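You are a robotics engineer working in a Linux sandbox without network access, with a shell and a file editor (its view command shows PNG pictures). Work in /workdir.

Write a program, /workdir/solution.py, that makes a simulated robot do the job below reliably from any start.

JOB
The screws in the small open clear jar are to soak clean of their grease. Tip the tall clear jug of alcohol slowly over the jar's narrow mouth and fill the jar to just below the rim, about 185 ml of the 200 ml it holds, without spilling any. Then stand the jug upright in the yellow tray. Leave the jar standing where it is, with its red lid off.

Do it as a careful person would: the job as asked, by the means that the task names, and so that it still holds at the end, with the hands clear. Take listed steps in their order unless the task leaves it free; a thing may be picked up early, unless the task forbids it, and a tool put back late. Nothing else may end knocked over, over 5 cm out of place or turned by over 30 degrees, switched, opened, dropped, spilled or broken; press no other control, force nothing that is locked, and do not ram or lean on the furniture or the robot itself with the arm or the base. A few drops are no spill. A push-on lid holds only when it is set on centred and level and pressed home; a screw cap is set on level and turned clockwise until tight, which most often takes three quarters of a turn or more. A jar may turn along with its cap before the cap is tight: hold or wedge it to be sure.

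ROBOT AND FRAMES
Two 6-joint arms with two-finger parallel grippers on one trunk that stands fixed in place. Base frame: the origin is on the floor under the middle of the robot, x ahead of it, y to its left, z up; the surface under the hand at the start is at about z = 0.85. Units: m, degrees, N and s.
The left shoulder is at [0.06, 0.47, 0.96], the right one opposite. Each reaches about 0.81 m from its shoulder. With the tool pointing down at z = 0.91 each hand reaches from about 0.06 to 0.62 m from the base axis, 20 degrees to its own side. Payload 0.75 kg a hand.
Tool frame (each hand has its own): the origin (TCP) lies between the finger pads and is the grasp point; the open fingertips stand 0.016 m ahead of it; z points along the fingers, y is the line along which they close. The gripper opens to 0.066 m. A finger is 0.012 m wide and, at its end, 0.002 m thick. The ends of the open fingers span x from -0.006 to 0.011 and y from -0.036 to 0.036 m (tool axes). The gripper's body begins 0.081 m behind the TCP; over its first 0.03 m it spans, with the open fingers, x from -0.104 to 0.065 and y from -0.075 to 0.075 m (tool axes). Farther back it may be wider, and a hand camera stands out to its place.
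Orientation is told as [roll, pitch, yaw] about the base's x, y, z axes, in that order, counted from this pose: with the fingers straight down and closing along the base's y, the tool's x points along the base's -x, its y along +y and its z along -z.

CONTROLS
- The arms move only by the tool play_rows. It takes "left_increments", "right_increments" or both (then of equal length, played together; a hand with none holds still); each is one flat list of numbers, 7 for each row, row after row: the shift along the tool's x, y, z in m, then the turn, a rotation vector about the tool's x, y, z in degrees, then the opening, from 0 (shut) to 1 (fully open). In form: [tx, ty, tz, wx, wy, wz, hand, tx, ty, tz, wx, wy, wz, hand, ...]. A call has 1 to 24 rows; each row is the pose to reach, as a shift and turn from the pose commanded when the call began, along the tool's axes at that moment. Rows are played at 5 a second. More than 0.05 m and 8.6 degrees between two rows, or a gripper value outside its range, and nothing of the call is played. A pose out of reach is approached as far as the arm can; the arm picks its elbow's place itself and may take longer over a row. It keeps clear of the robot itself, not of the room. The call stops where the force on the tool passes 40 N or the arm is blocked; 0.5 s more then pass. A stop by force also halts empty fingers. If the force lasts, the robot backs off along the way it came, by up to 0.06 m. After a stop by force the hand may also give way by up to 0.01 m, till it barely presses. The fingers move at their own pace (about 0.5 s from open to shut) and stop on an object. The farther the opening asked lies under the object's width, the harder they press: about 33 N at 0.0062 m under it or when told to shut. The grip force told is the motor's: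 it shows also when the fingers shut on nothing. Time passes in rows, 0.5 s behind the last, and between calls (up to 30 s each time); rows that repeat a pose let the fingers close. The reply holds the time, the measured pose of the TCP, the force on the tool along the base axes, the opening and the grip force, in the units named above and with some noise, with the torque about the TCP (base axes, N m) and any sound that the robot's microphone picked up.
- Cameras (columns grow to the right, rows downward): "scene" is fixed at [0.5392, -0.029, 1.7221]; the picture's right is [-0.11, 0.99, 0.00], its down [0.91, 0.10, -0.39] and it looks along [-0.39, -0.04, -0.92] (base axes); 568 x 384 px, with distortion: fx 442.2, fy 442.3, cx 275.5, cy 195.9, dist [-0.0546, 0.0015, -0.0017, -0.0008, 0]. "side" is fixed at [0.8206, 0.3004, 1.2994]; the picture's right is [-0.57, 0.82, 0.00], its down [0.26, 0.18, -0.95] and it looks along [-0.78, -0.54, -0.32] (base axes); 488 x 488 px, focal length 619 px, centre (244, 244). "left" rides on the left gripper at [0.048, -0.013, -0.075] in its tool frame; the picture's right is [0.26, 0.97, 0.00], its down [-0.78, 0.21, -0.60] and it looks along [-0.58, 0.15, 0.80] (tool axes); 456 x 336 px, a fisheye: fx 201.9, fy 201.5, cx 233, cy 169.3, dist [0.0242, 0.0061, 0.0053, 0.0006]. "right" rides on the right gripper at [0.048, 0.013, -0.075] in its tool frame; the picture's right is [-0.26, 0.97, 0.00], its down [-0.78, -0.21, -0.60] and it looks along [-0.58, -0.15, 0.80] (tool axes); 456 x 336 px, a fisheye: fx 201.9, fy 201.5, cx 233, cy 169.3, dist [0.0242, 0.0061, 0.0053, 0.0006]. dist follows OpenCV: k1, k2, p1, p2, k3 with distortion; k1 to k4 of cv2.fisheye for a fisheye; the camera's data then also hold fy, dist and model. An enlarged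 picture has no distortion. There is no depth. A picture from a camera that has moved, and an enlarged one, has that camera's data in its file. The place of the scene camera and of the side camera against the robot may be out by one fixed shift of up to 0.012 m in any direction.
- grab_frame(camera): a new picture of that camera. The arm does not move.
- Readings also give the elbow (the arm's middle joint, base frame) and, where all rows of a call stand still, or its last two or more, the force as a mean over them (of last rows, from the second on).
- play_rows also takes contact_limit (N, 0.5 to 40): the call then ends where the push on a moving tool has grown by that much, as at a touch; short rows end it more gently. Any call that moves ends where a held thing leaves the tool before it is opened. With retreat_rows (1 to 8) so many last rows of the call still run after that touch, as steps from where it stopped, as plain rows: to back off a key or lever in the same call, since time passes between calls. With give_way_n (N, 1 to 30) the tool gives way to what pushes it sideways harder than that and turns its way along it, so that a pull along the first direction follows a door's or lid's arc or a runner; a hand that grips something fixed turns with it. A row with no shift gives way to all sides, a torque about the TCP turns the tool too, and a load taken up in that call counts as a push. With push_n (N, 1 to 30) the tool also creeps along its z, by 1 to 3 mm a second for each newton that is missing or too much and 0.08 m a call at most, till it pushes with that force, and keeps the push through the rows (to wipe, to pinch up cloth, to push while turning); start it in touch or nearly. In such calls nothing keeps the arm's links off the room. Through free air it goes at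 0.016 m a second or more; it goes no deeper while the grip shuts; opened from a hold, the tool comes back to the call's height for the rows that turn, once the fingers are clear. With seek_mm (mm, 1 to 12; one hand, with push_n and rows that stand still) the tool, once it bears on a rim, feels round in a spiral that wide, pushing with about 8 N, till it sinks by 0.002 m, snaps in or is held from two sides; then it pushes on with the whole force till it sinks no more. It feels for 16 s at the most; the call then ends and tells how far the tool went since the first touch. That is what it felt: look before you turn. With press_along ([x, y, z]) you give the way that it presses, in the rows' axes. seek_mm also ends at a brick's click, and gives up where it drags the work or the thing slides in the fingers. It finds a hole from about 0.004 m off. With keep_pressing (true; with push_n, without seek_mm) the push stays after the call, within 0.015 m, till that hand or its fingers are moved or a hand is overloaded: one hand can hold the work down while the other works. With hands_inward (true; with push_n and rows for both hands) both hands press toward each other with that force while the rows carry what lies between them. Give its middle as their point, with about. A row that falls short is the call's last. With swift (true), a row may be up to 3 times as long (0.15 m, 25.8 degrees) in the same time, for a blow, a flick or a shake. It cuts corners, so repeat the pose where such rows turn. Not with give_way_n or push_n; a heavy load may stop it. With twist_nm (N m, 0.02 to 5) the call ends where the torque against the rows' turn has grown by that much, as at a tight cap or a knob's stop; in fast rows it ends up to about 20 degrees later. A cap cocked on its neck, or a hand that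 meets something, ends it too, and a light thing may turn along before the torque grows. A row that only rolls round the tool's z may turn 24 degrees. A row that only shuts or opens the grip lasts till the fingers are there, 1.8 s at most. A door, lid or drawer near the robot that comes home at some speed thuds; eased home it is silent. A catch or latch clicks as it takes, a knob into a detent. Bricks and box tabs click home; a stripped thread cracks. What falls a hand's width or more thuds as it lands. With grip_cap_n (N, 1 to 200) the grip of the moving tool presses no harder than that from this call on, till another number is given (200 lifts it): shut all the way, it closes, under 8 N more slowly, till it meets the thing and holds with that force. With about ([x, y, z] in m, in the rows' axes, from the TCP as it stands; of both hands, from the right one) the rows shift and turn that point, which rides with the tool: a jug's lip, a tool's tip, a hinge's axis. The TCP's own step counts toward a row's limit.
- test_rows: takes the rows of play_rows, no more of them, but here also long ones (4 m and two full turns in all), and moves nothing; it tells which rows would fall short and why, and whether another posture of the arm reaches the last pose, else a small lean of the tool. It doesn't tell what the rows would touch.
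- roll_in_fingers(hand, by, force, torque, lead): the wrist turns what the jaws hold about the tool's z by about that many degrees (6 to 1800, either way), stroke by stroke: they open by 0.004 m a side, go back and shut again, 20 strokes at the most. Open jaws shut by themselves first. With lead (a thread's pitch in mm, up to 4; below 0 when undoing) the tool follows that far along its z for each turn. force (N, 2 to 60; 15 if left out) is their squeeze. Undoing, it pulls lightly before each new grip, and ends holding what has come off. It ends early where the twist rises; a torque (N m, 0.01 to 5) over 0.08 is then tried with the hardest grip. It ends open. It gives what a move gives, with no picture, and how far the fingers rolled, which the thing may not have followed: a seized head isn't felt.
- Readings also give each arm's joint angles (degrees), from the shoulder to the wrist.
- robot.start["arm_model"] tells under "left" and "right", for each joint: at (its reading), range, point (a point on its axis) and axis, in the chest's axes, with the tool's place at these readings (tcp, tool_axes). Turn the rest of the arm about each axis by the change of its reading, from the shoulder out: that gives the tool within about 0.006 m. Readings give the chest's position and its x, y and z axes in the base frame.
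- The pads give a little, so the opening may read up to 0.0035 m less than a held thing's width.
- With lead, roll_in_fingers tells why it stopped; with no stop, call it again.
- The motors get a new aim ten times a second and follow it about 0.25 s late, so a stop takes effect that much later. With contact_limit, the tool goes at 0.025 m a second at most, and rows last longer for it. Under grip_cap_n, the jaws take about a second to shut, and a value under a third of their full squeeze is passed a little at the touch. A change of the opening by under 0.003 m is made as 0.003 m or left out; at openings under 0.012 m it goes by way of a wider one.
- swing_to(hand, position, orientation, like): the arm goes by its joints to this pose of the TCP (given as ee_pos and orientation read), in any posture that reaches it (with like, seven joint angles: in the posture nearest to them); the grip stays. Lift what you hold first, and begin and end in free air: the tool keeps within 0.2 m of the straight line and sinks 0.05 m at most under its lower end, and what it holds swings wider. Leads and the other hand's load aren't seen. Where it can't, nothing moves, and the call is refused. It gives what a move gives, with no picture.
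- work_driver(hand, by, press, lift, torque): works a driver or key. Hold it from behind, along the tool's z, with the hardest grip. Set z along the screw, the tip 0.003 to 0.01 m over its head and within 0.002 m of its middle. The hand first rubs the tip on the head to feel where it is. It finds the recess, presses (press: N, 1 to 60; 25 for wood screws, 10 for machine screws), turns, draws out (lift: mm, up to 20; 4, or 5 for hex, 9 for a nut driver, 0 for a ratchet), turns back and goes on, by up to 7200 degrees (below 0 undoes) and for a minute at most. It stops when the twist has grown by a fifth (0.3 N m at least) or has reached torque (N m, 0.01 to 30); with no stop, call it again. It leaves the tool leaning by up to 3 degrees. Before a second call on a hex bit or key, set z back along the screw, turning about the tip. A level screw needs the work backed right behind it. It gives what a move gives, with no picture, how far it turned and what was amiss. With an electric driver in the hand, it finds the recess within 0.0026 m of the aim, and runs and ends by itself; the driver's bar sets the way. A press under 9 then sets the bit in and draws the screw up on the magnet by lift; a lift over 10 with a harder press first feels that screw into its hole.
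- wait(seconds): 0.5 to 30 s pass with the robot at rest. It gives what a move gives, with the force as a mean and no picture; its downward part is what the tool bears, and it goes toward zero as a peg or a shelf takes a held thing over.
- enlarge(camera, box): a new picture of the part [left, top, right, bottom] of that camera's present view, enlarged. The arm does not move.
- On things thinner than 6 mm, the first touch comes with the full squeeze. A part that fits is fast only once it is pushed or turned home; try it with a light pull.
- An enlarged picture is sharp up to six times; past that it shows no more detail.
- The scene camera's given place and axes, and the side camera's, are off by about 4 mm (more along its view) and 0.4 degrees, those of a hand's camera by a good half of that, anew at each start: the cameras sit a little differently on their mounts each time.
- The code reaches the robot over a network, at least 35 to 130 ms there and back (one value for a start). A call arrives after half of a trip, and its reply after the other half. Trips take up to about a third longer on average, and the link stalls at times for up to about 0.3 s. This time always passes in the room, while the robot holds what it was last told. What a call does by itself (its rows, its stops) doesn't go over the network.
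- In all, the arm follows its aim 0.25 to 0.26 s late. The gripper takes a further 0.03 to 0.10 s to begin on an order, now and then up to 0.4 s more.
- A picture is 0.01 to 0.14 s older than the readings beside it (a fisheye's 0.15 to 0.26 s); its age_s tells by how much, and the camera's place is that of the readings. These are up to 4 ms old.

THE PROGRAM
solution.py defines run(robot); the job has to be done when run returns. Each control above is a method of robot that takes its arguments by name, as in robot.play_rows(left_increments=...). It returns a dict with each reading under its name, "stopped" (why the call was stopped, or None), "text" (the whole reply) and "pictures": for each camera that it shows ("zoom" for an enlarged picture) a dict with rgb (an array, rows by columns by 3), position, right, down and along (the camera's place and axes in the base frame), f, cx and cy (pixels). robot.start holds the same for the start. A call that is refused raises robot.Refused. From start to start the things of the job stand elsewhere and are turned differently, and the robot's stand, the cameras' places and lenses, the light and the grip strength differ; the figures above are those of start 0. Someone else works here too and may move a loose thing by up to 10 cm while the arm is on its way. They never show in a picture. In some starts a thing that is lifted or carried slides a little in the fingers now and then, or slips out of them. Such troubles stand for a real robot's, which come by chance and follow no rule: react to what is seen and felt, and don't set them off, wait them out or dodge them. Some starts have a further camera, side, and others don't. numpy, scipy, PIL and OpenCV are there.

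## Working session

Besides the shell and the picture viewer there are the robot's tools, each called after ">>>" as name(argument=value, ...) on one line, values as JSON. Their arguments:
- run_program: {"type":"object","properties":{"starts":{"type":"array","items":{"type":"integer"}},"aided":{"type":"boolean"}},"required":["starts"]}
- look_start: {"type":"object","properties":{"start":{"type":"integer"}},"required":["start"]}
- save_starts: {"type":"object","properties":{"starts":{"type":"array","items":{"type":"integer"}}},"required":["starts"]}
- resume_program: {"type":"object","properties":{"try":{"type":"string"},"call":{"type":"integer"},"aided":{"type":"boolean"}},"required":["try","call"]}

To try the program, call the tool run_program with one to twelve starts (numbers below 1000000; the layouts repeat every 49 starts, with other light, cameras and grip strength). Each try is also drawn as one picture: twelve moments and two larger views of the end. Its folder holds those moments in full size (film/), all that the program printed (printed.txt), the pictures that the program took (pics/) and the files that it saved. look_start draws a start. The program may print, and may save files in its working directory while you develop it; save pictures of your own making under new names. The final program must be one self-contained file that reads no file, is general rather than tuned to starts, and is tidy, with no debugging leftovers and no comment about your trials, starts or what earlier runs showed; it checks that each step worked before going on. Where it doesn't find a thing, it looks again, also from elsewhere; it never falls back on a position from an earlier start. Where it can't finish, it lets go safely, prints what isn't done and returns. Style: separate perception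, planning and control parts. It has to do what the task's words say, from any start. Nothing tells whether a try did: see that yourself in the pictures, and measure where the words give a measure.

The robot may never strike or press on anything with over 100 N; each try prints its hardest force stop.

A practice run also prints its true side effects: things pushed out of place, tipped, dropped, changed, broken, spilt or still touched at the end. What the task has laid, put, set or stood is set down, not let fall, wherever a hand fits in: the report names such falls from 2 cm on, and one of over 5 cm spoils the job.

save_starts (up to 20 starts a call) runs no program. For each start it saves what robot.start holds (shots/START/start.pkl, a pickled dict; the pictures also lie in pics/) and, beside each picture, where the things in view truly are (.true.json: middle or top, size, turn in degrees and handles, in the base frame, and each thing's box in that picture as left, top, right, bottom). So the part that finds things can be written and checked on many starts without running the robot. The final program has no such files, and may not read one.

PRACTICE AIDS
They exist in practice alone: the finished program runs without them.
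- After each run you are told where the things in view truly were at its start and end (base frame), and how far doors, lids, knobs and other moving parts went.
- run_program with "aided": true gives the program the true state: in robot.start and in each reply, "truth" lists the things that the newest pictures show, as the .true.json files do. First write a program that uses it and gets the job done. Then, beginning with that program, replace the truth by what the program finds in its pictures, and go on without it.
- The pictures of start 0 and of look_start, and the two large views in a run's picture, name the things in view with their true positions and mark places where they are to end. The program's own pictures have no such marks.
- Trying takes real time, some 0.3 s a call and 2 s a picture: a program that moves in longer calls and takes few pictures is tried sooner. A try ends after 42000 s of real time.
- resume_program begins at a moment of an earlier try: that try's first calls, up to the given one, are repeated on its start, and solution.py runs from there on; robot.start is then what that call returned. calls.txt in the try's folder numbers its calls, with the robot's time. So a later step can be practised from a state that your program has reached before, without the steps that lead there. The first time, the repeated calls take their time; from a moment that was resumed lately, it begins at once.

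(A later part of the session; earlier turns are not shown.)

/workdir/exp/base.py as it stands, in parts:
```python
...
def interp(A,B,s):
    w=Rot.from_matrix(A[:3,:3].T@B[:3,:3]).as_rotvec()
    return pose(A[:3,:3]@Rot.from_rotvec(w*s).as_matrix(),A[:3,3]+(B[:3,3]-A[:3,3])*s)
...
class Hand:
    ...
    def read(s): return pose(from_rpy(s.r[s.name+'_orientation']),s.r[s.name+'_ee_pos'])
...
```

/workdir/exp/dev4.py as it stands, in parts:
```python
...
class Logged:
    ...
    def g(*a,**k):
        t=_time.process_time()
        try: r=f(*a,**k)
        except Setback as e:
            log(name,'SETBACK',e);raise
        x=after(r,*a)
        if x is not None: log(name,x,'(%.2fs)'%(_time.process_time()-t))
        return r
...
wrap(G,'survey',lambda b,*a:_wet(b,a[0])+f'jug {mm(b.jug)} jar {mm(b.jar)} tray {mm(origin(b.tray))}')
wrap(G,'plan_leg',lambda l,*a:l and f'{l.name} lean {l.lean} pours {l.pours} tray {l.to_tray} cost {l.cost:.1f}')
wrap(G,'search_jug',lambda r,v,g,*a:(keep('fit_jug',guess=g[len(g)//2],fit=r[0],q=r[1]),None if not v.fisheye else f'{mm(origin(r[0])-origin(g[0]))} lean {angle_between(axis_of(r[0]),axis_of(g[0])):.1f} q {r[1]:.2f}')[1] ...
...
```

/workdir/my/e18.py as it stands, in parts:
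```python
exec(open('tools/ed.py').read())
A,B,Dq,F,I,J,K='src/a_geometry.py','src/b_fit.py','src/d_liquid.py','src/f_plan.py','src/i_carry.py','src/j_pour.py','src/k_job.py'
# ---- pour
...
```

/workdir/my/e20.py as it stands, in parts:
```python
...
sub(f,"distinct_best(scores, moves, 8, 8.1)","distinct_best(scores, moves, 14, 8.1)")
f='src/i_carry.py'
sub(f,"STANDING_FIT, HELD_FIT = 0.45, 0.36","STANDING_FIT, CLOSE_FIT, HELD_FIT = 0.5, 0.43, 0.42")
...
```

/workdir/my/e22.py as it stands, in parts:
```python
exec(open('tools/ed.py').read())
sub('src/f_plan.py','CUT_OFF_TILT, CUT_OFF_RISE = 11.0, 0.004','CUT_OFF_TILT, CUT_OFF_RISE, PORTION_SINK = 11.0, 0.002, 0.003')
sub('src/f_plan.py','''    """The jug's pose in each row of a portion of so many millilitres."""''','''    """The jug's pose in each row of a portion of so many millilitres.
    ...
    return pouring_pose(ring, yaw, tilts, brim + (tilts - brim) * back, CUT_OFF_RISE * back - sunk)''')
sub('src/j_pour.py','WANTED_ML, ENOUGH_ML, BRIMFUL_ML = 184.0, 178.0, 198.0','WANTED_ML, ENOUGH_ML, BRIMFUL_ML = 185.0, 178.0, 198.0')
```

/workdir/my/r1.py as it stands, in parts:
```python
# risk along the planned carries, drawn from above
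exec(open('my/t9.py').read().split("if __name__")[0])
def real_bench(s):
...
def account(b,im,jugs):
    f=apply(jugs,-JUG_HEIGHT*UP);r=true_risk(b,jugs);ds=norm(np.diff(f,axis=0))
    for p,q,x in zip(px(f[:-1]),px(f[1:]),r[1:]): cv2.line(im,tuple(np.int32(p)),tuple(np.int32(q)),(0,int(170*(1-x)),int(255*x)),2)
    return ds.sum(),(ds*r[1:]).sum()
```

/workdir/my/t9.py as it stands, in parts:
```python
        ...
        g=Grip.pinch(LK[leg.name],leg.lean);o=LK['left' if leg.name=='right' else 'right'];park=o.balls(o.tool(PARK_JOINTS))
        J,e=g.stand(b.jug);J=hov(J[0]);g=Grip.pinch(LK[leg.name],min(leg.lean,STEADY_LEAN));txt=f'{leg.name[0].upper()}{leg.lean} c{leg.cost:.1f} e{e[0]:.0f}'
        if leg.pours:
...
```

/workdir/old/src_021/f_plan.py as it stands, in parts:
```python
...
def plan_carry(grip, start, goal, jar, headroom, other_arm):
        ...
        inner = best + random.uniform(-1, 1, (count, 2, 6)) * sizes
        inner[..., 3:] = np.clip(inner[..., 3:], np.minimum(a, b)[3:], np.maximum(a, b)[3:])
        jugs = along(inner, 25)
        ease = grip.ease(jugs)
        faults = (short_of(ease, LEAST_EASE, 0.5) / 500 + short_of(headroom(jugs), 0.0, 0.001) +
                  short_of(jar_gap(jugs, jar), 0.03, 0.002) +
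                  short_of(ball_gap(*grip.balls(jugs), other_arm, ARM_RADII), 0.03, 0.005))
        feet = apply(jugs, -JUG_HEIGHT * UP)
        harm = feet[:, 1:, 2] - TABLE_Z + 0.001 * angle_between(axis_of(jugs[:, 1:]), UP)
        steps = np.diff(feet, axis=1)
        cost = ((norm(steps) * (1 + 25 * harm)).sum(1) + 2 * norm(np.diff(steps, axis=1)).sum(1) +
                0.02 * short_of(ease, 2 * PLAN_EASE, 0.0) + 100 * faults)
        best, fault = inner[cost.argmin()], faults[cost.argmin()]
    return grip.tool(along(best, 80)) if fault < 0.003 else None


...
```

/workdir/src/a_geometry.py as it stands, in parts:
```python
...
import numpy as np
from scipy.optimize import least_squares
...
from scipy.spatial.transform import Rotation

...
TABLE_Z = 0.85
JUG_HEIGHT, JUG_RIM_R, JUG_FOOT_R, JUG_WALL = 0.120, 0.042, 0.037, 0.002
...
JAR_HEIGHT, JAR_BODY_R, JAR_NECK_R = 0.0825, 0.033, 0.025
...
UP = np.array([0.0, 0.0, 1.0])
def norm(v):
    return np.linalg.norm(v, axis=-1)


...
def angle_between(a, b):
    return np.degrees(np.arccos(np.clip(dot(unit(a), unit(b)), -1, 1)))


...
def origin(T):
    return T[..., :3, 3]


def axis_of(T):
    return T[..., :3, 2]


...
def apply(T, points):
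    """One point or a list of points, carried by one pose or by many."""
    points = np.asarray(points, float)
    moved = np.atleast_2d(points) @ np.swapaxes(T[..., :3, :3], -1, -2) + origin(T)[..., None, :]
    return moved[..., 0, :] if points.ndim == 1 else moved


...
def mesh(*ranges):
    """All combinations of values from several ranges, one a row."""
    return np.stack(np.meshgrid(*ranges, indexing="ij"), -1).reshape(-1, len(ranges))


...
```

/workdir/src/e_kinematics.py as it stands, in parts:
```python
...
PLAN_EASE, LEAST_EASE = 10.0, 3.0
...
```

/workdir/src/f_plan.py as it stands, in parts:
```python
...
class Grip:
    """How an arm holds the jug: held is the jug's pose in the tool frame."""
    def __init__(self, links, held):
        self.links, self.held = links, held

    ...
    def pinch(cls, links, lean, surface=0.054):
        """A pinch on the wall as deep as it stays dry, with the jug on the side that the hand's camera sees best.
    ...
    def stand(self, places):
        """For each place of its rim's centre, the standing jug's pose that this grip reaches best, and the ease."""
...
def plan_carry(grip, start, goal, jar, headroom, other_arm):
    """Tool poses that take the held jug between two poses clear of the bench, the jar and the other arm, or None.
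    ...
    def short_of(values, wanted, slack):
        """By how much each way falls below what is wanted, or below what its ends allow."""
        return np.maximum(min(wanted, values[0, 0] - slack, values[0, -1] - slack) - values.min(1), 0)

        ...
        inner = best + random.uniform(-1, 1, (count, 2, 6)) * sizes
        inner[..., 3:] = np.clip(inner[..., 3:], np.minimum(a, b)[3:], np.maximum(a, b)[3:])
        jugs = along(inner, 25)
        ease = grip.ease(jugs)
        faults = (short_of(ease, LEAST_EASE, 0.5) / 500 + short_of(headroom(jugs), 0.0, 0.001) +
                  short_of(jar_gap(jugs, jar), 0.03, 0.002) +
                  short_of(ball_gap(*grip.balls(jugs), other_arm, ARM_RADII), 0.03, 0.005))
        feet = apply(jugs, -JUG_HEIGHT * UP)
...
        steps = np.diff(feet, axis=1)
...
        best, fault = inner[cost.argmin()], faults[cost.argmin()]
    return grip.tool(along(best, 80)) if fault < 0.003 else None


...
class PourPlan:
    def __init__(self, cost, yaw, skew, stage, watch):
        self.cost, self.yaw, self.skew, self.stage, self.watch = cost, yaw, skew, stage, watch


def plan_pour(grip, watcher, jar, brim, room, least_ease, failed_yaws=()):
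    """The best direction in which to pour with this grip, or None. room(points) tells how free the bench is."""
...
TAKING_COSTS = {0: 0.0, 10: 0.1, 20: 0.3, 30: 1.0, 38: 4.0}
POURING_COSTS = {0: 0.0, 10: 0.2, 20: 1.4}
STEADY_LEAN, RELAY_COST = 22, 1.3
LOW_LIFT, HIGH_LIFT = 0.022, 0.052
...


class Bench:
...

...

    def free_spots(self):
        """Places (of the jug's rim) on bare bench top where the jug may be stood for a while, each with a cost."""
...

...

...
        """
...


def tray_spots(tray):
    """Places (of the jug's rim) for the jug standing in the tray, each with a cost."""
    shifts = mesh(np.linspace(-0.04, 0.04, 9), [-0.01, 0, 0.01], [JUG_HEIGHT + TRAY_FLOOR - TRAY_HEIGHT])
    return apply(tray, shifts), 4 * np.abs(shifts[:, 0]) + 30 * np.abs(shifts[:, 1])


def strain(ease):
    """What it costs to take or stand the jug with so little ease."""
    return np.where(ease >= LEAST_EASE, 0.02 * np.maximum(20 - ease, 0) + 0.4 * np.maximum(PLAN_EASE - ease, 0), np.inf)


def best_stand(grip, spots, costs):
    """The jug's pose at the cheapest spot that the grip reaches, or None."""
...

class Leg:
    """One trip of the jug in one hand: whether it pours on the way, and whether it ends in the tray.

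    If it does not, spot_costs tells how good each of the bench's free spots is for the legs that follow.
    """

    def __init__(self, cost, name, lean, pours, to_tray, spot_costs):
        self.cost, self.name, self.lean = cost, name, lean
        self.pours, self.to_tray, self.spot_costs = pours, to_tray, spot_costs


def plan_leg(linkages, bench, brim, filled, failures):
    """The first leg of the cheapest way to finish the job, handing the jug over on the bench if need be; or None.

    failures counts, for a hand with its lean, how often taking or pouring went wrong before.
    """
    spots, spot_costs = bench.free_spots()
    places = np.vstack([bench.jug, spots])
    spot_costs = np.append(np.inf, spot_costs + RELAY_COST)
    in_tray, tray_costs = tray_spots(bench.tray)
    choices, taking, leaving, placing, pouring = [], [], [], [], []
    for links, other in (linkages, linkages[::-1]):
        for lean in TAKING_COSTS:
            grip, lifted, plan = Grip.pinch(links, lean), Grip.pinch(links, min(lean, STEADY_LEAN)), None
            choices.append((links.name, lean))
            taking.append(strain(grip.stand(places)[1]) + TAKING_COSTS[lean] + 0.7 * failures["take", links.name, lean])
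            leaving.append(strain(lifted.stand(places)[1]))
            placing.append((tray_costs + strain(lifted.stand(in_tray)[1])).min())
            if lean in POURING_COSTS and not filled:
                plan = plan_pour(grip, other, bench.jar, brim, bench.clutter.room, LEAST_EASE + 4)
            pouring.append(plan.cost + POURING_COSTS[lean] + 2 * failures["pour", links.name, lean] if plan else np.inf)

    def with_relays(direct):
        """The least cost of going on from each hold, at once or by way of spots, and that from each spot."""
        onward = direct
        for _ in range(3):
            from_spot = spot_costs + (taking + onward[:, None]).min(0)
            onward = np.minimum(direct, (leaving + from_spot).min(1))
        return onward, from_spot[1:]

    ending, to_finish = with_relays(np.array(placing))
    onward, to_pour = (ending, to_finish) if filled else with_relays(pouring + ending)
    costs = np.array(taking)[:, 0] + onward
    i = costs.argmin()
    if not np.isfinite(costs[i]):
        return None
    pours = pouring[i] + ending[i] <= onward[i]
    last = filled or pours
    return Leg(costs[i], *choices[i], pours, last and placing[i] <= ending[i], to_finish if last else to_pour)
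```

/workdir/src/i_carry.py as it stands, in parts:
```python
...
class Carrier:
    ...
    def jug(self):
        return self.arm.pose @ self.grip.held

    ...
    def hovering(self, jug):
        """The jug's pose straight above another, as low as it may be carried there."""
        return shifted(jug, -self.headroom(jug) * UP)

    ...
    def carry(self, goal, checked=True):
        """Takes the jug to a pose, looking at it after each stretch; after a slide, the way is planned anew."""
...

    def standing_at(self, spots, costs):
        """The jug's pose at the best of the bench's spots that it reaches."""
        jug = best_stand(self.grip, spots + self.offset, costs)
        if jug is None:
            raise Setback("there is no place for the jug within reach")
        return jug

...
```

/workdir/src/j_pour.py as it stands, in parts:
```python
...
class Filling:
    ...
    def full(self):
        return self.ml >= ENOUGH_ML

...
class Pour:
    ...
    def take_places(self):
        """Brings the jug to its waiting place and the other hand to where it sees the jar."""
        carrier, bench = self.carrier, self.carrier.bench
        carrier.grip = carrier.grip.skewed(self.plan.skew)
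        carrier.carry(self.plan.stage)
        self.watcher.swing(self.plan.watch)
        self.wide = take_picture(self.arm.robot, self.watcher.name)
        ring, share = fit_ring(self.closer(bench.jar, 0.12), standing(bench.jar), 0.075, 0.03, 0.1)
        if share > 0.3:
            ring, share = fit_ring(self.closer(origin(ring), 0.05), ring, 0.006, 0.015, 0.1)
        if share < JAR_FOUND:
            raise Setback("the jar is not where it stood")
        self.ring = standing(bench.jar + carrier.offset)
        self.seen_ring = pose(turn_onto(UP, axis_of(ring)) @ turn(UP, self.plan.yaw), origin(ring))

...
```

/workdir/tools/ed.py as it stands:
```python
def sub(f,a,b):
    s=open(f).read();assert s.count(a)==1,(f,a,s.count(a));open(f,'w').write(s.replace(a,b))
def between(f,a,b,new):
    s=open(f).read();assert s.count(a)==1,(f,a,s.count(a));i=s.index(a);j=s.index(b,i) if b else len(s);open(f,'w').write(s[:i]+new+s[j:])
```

View /workdir/my/a.png

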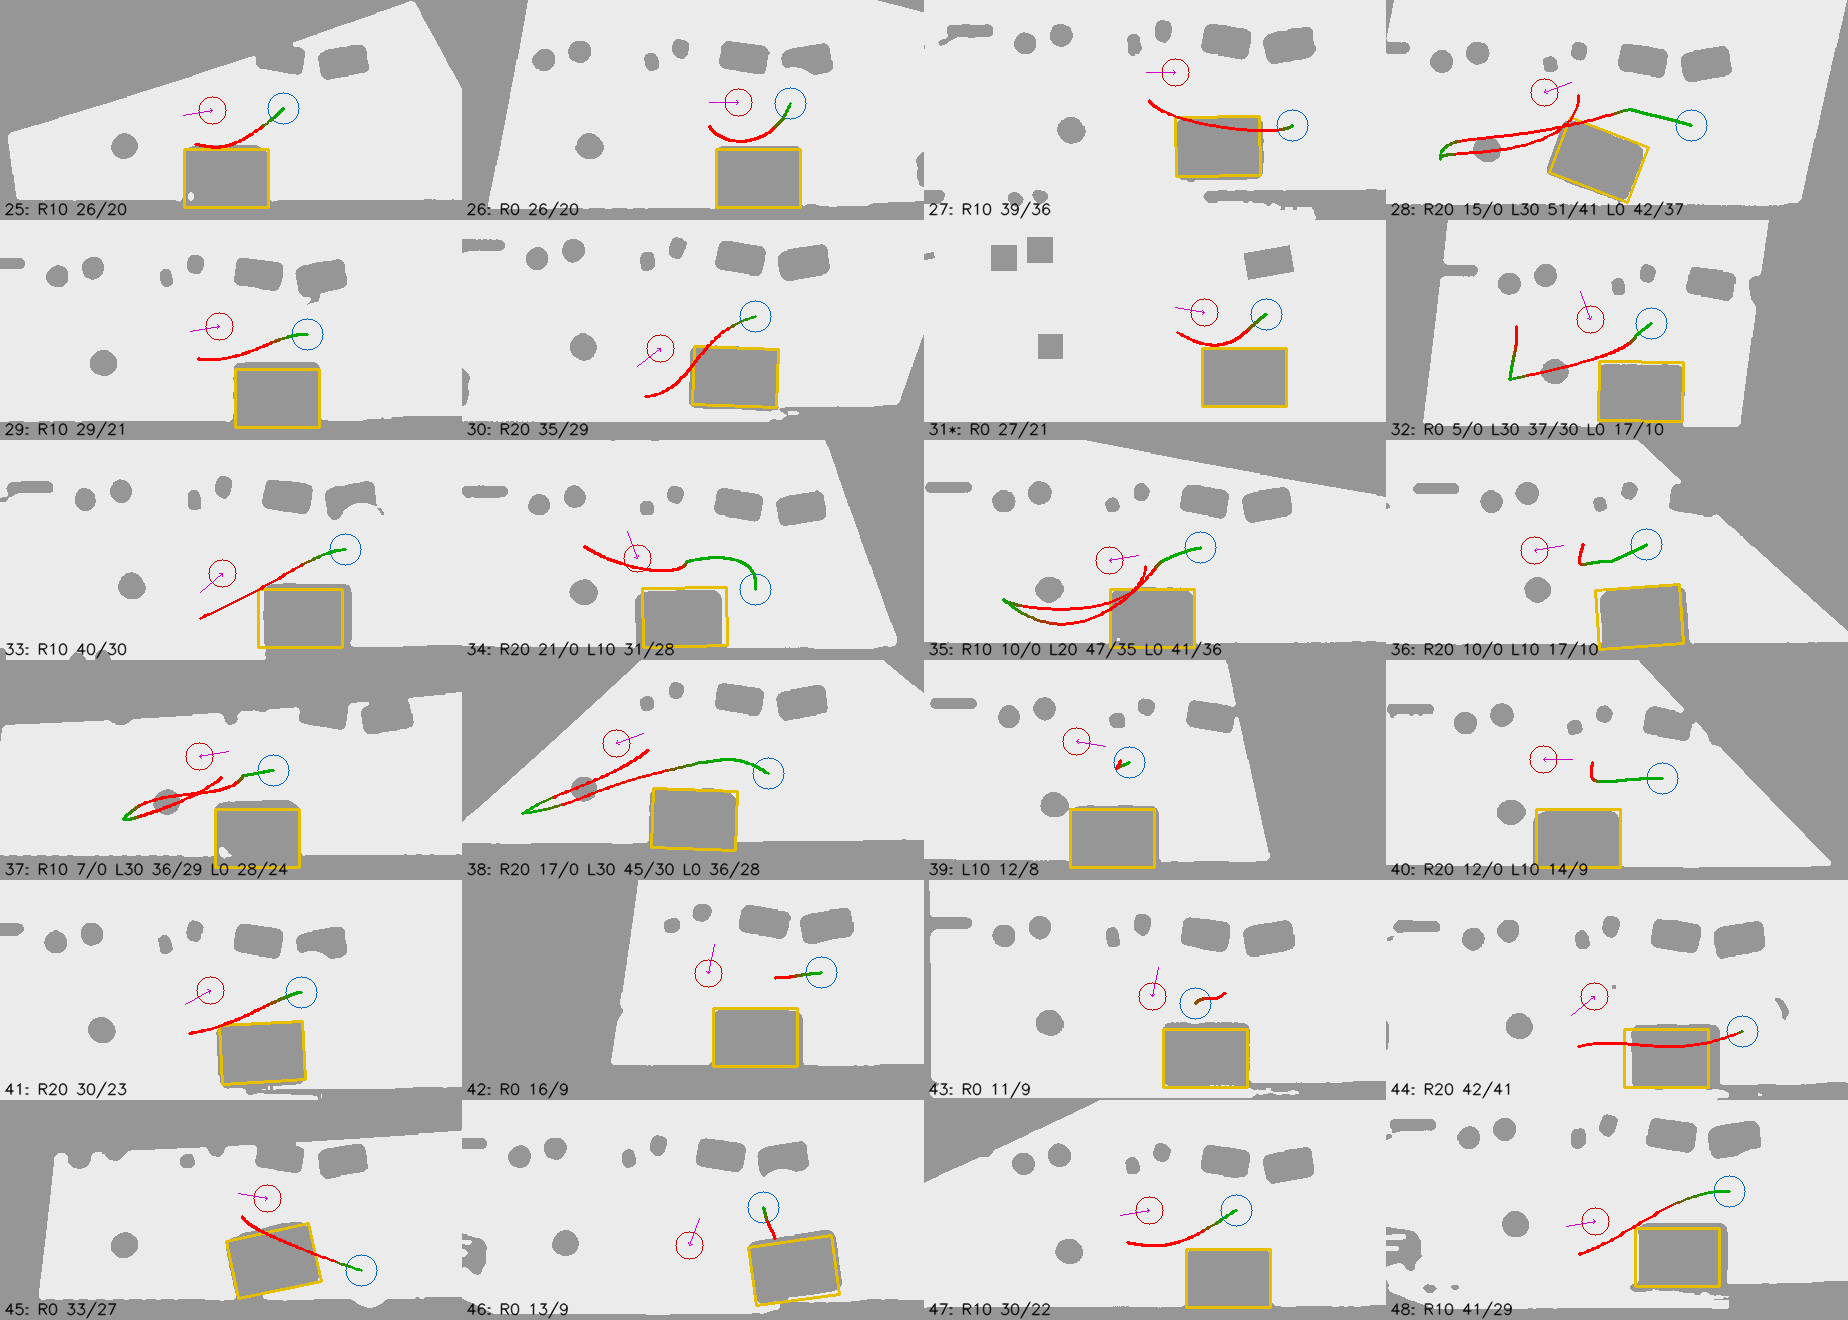

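```bash
cd /workdir && diff -rq src old/src_021; python - <<'P'
exec(open('tools/ed.py').read())
sub('src/a_geometry.py','from scipy.optimize import least_squares\n','from scipy.optimize import least_squares\nfrom scipy.sparse import csgraph, csr_matrix\nfrom scipy.spatial import KDTree\n')
sub('src/f_plan.py','''        harm = feet[:, 1:, 2] - TABLE_Z + 0.001 * angle_between(axis_of(jugs[:, 1:]), UP)
        steps = np.diff(feet, axis=1)
        cost = ((norm(steps) * (1 + 25 * harm)).sum(1) + 2 * norm(np.diff(steps, axis=1)).sum(1) +
                0.02 * short_of(ease, 2 * PLAN_EASE, 0.0) + 100 * faults)''','''        fall = feet[:, 1:, 2] - TABLE_Z + 0.001 * angle_between(axis_of(jugs[:, 1:]), UP)
        steps = np.diff(feet, axis=1)
        cost = ((norm(steps) * np.interp(fall, [0.03, 0.05, 0.25], [0.5, 3.0, 7.0])).sum(1) +
                norm(np.diff(steps, axis=1)).sum(1) + 0.02 * short_of(ease, 2 * PLAN_EASE, 0.0) + 100 * faults)''')
sub('src/f_plan.py','''STEADY_LEAN, RELAY_COST = 22, 1.3
LOW_LIFT, HIGH_LIFT = 0.022, 0.052
''','''STEADY_LEAN, RELAY_COST = 22, 1.3
LOW_LIFT, HIGH_LIFT = 0.022, 0.052
PLACES = KDTree(mesh(np.arange(0.23, 0.58, 0.015), np.arange(-0.45, 0.46, 0.015), [TABLE_Z + JUG_HEIGHT]))
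LEAST_ROOM, AMPLE_ROOM = JUG_FOOT_R + 0.016, JUG_FOOT_R + 0.035
HIGH_WAY_COST, LOW_WAY_COST = 6.0, 0.8
''')
between('src/f_plan.py','    def free_spots(self):','def tray_spots(tray):','''    def room(self, places):
        return np.minimum(self.clutter.room(places), norm((places - self.jar)[:, :2]) - JAR_BODY_R - 0.015)

    def free_spots(self):
        """Places (of the jug's rim) on bare bench top where the jug may be stood for a while, each with a cost."""
        spots = PLACES.data[(self.room(PLACES.data) > LEAST_ROOM) & (PLACES.data[:, 0] > 0.31)]
        return spots, 30 * np.maximum(AMPLE_ROOM - self.room(spots), 0)

    def way_costs(self, starts, ends):
        """What the best way from each of some places to each of others costs.

        A jug that slips low over bare bench top comes to stand, while one that slips anywhere else falls over.
        """
        per_metre = np.interp(self.room(PLACES.data), [LEAST_ROOM, AMPLE_ROOM], [HIGH_WAY_COST, LOW_WAY_COST])
        i, j = PLACES.query_pairs(0.035, output_type="ndarray").T
        steps = norm(PLACES.data[i] - PLACES.data[j]) * (per_metre[i] + per_metre[j]) / 2
        costs = csgraph.dijkstra(csr_matrix((steps, (i, j)), (PLACES.n,) * 2), False, PLACES.query(starts)[1])
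        return costs[..., PLACES.query(ends)[1]]


''')
P
sed -n '/def free_spots/,/^def strain/p' src/f_plan.py; cat tools/ed.py
```

```text
    def free_spots(self):
        """Places (of the jug's rim) on bare bench top where the jug may be stood for a while, each with a cost."""
        spots = PLACES.data[(self.room(PLACES.data) > LEAST_ROOM) & (PLACES.data[:, 0] > 0.31)]
        return spots, 30 * np.maximum(AMPLE_ROOM - self.room(spots), 0)

    def way_costs(self, starts, ends):
        """What the best way from each of some places to each of others costs.

        A jug that slips low over bare bench top comes to stand, while one that slips anywhere else falls over.
        """
        per_metre = np.interp(self.room(PLACES.data), [LEAST_ROOM, AMPLE_ROOM], [HIGH_WAY_COST, LOW_WAY_COST])
        i, j = PLACES.query_pairs(0.035, output_type="ndarray").T
        steps = norm(PLACES.data[i] - PLACES.data[j]) * (per_metre[i] + per_metre[j]) / 2
        costs = csgraph.dijkstra(csr_matrix((steps, (i, j)), (PLACES.n,) * 2), False, PLACES.query(starts)[1])
        return costs[..., PLACES.query(ends)[1]]


def tray_spots(tray):
    """Places (of the jug's rim) for the jug standing in the tray, each with a cost."""
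    shifts = mesh(np.linspace(-0.04, 0.04, 9), [-0.01, 0, 0.01], [JUG_HEIGHT + TRAY_FLOOR - TRAY_HEIGHT])
    return apply(tray, shifts), 4 * np.abs(shifts[:, 0]) + 30 * np.abs(shifts[:, 1])


def strain(ease):
def sub(f,a,b):
    s=open(f).read();assert s.count(a)==1,(f,a,s.count(a));open(f,'w').write(s.replace(a,b))
def between(f,a,b,new):
    s=open(f).read();assert s.count(a)==1,(f,a,s.count(a));i=s.index(a);j=s.index(b,i) if b else len(s);open(f,'w').write(s[:i]+new+s[j:])
```

```bash
cd /workdir && python - <<'P'
exec(open('tools/ed.py').read())
sub('src/f_plan.py','''class Leg:
''','''def plan_stopover(grip, bench, offset, start, goal):
    """The free spot (as a standing pose) by way of which the jug gets to a high pose most safely, or None."""
    here, there = (apply(jug, -JUG_HEIGHT * UP) - offset for jug in (start, goal))
    spots = bench.free_spots()[0]
    saved = HIGH_WAY_COST * (norm((here - there)[:2]) - norm((spots - there)[:, :2])) - bench.way_costs(here, spots)
    return best_stand(grip, spots[saved > 0.15] + offset, -saved[saved > 0.15])


class Leg:
''')
between('src/f_plan.py','    spots, spot_costs = bench.free_spots()\n    places',None,'''    spots, spot_costs = bench.free_spots()
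    places = np.vstack([bench.jug, bench.jar, spots])
    spot_costs = np.append([np.inf, np.inf], spot_costs + RELAY_COST)
    ways, way_to_tray = bench.way_costs(places, places), bench.way_costs(origin(bench.tray), places)
    in_tray, tray_costs = tray_spots(bench.tray)
    choices, taking, leaving, placing, pouring = [], [], [], [], []
    for links, other in (linkages, linkages[::-1]):
        for lean in TAKING_COSTS:
            grip, lifted, plan = Grip.pinch(links, lean), Grip.pinch(links, min(lean, STEADY_LEAN)), None
            choices.append((links.name, lean))
            taking.append(strain(grip.stand(places)[1]) + TAKING_COSTS[lean] + 0.7 * failures["take", links.name, lean])
            leaving.append(strain(lifted.stand(places)[1]))
            placing.append(way_to_tray + (tray_costs + strain(lifted.stand(in_tray)[1])).min())
            if lean in POURING_COSTS and not filled:
                plan = plan_pour(grip, other, bench.jar, brim, bench.clutter.room, LEAST_EASE + 4)
            pouring.append(bench.way_costs(origin(plan.stage), places) + plan.cost + POURING_COSTS[lean] +
                           2 * failures["pour", links.name, lean] if plan else np.full(len(places), np.inf))

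    def with_relays(direct):
        """The least cost of going on with each hold from each place, at once or by way of spots, and from each spot."""
        onward = direct
        for _ in range(3):
            from_spot = spot_costs + (taking + onward).min(0)
            onward = np.minimum(direct, (ways + (leaving + from_spot)[:, None]).min(2))
        return onward, from_spot

    at_jug, at_jar = 0, 1
    ending, to_finish = with_relays(np.array(placing))
    pouring = pouring + ending[:, [at_jar]]
    onward, to_pour = (ending, to_finish) if filled else with_relays(pouring)
    costs = (taking + onward)[:, at_jug]
    i = costs.argmin()
    if not np.isfinite(costs[i]):
        return None
    pours = pouring[i, at_jug] <= onward[i, at_jug]
    last, place = filled or pours, at_jar if pours else at_jug
    return Leg(*choices[i], pours, last and placing[i][place] <= ending[i, place],
               (ways[place] + (to_finish if last else to_pour))[2:])
''')
sub('src/f_plan.py','''    def __init__(self, cost, name, lean, pours, to_tray, spot_costs):
        self.cost, self.name, self.lean = cost, name, lean
        self.pours, self.to_tray, self.spot_costs = pours, to_tray, spot_costs''','''    def __init__(self, name, lean, pours, to_tray, spot_costs):
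        self.name, self.lean, self.pours, self.to_tray, self.spot_costs = name, lean, pours, to_tray, spot_costs''')
sub('src/i_carry.py','''    def standing_at(self, spots, costs):''','''    def carry_up(self, goal):
        """Takes the jug to a high pose, keeping it low over bare bench top for as much of the way as it can."""
        stopover = plan_stopover(self.grip, self.bench, self.offset, self.jug(), goal)
        if stopover is not None:
            self.carry(self.hovering(stopover))
        self.carry(goal)

    def standing_at(self, spots, costs):''')
sub('src/j_pour.py','''        carrier.carry(self.plan.stage)
        self.watcher.swing''','''        carrier.carry_up(self.plan.stage)
        self.watcher.swing''')
sub('exp/dev4.py',' cost {l.cost:.1f}','')
sub('my/t9.py',' c{leg.cost:.1f}','')
sub('my/r2.py','''        else:
            G=hov(''','''            S=plan_stopover(g,b,np.zeros(3),J,G)
            if S is not None:
                w=plan_carry(g,J,hov(S),b.jar,b.headroom,park);J=hov(S)
                L,r=account(b,im,w@g.held) if w is not None else (9,9);R+=r;txt+=f' ({L*100:.0f}/{r*100:.0f})'
        else:
            G=hov(''')
P
(OUT=my/b.png timeout 550 python my/r2.py $(seq 0 24) &) ; time timeout 550 python my/r2.py $(seq 25 48); sleep 15
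```

```text
0.189331031198403
0.1892342366042358
real	1m18.317s
user	1m9.715s
sys	0m2.296s
```

View /workdir/my/a.png

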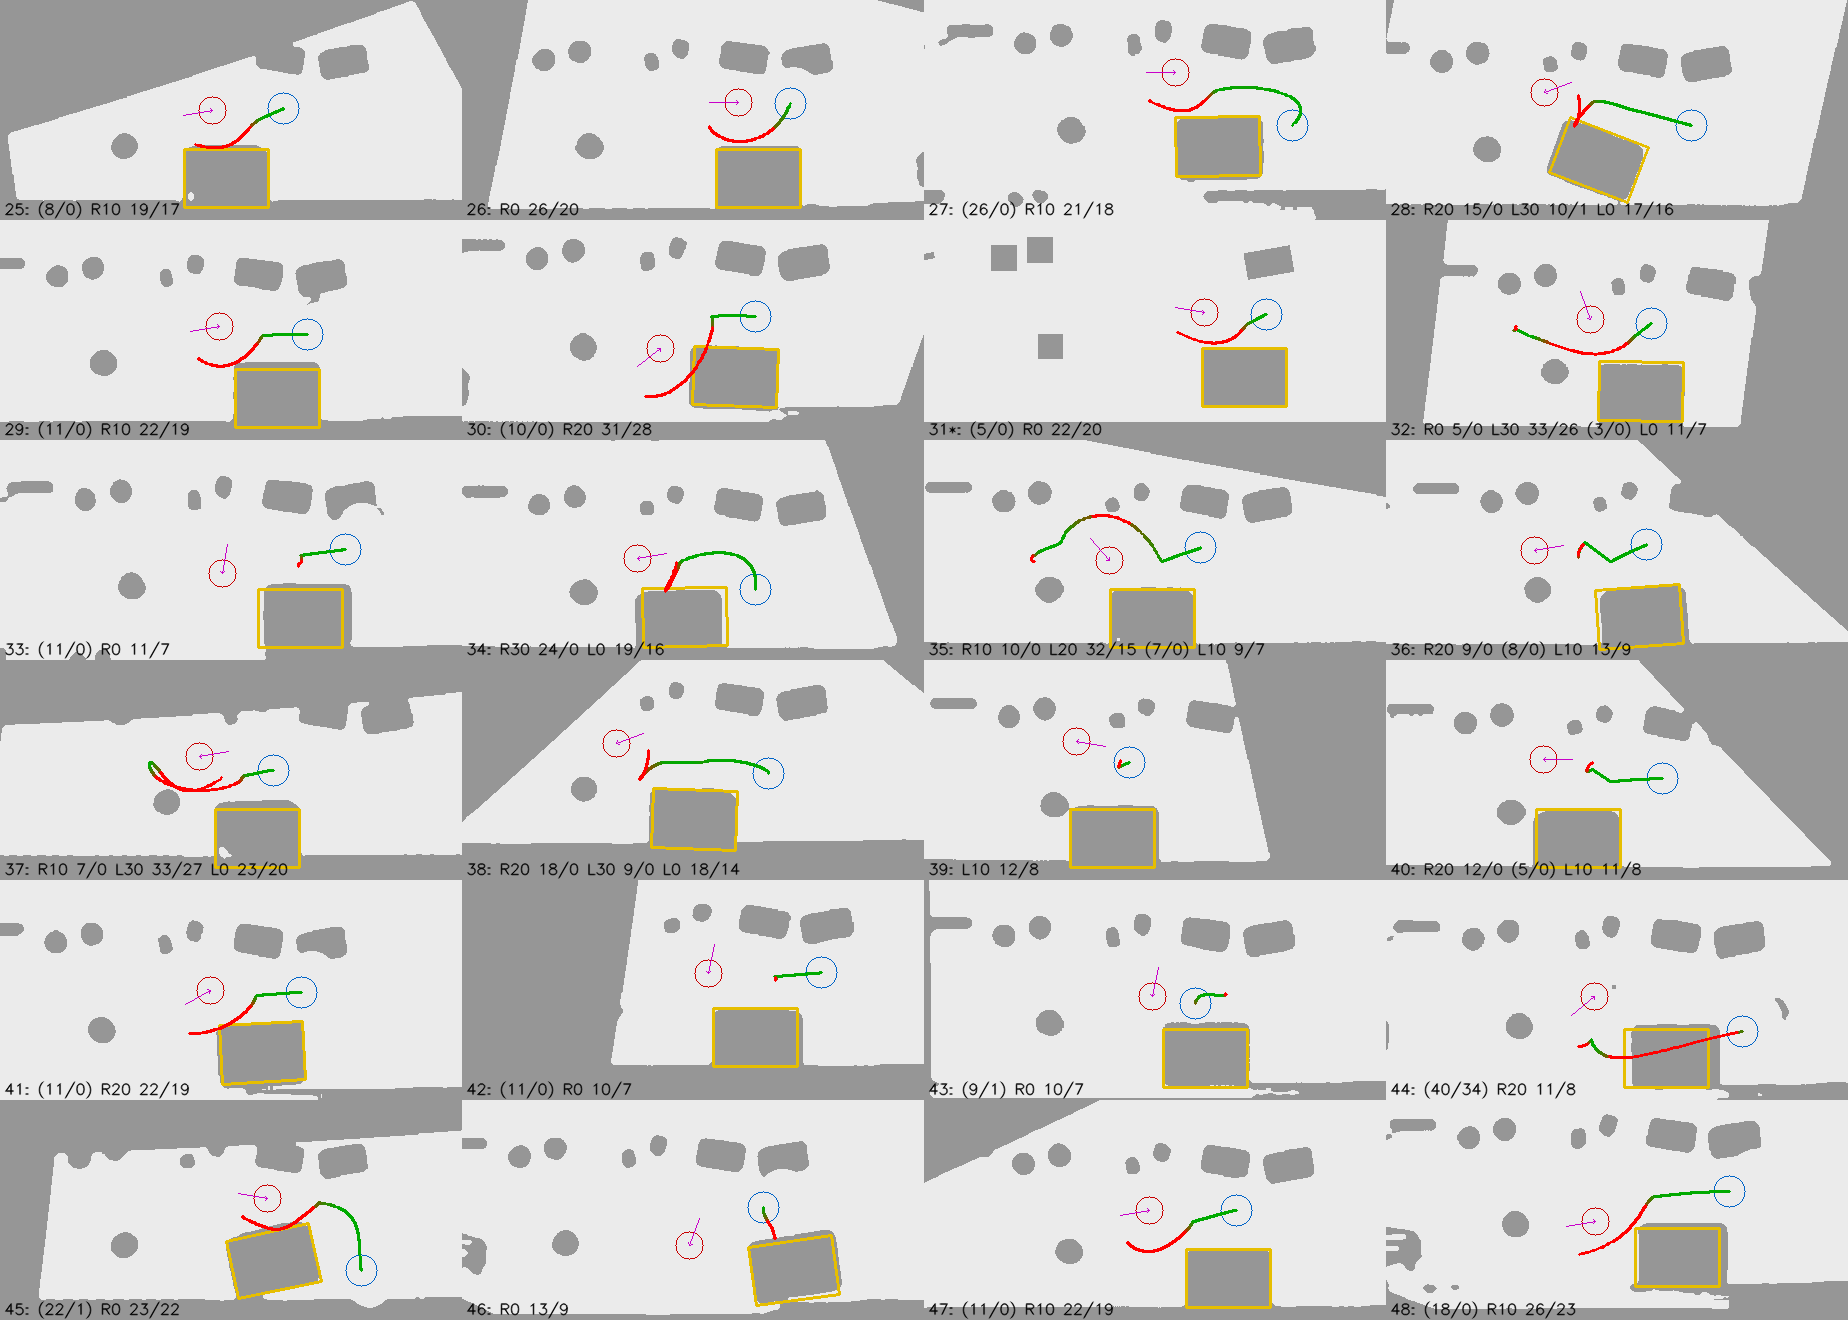

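```bash
cd /workdir && python - <<'P'
exec(open('tools/ed.py').read())
sub('src/f_plan.py','HIGH_WAY_COST, LOW_WAY_COST = 6.0, 0.8','HIGH_WAY_COST, LOW_WAY_COST = 6.0, 0.5')
between('src/f_plan.py','def plan_stopover','class Leg:','''def plan_stopover(grip, bench, offset, start, goal):
    """The jug's standing pose at a spot that a low way leads to and that leaves less of a high way to go; or None."""
    here, there = (apply(jug, -JUG_HEIGHT * UP) - offset for jug in (start, goal))
    spots = bench.free_spots()[0]
    nearer = norm((here - there)[:2]) - norm((spots - there)[:, :2])
    gain = HIGH_WAY_COST * nearer - 2.5 * bench.way_costs(here, spots)
    return best_stand(grip, spots[gain > 0.1] + offset, -gain[gain > 0.1])


''')
P
(OUT=my/b.png timeout 550 python my/r2.py $(seq 25 48) &) ; time timeout 550 python my/r2.py $(seq 0 22) 44; sleep 10
```

```text
0.18284152255499522
0.19306797210877746
real	1m9.628s
user	1m3.696s
sys	0m1.618s
```

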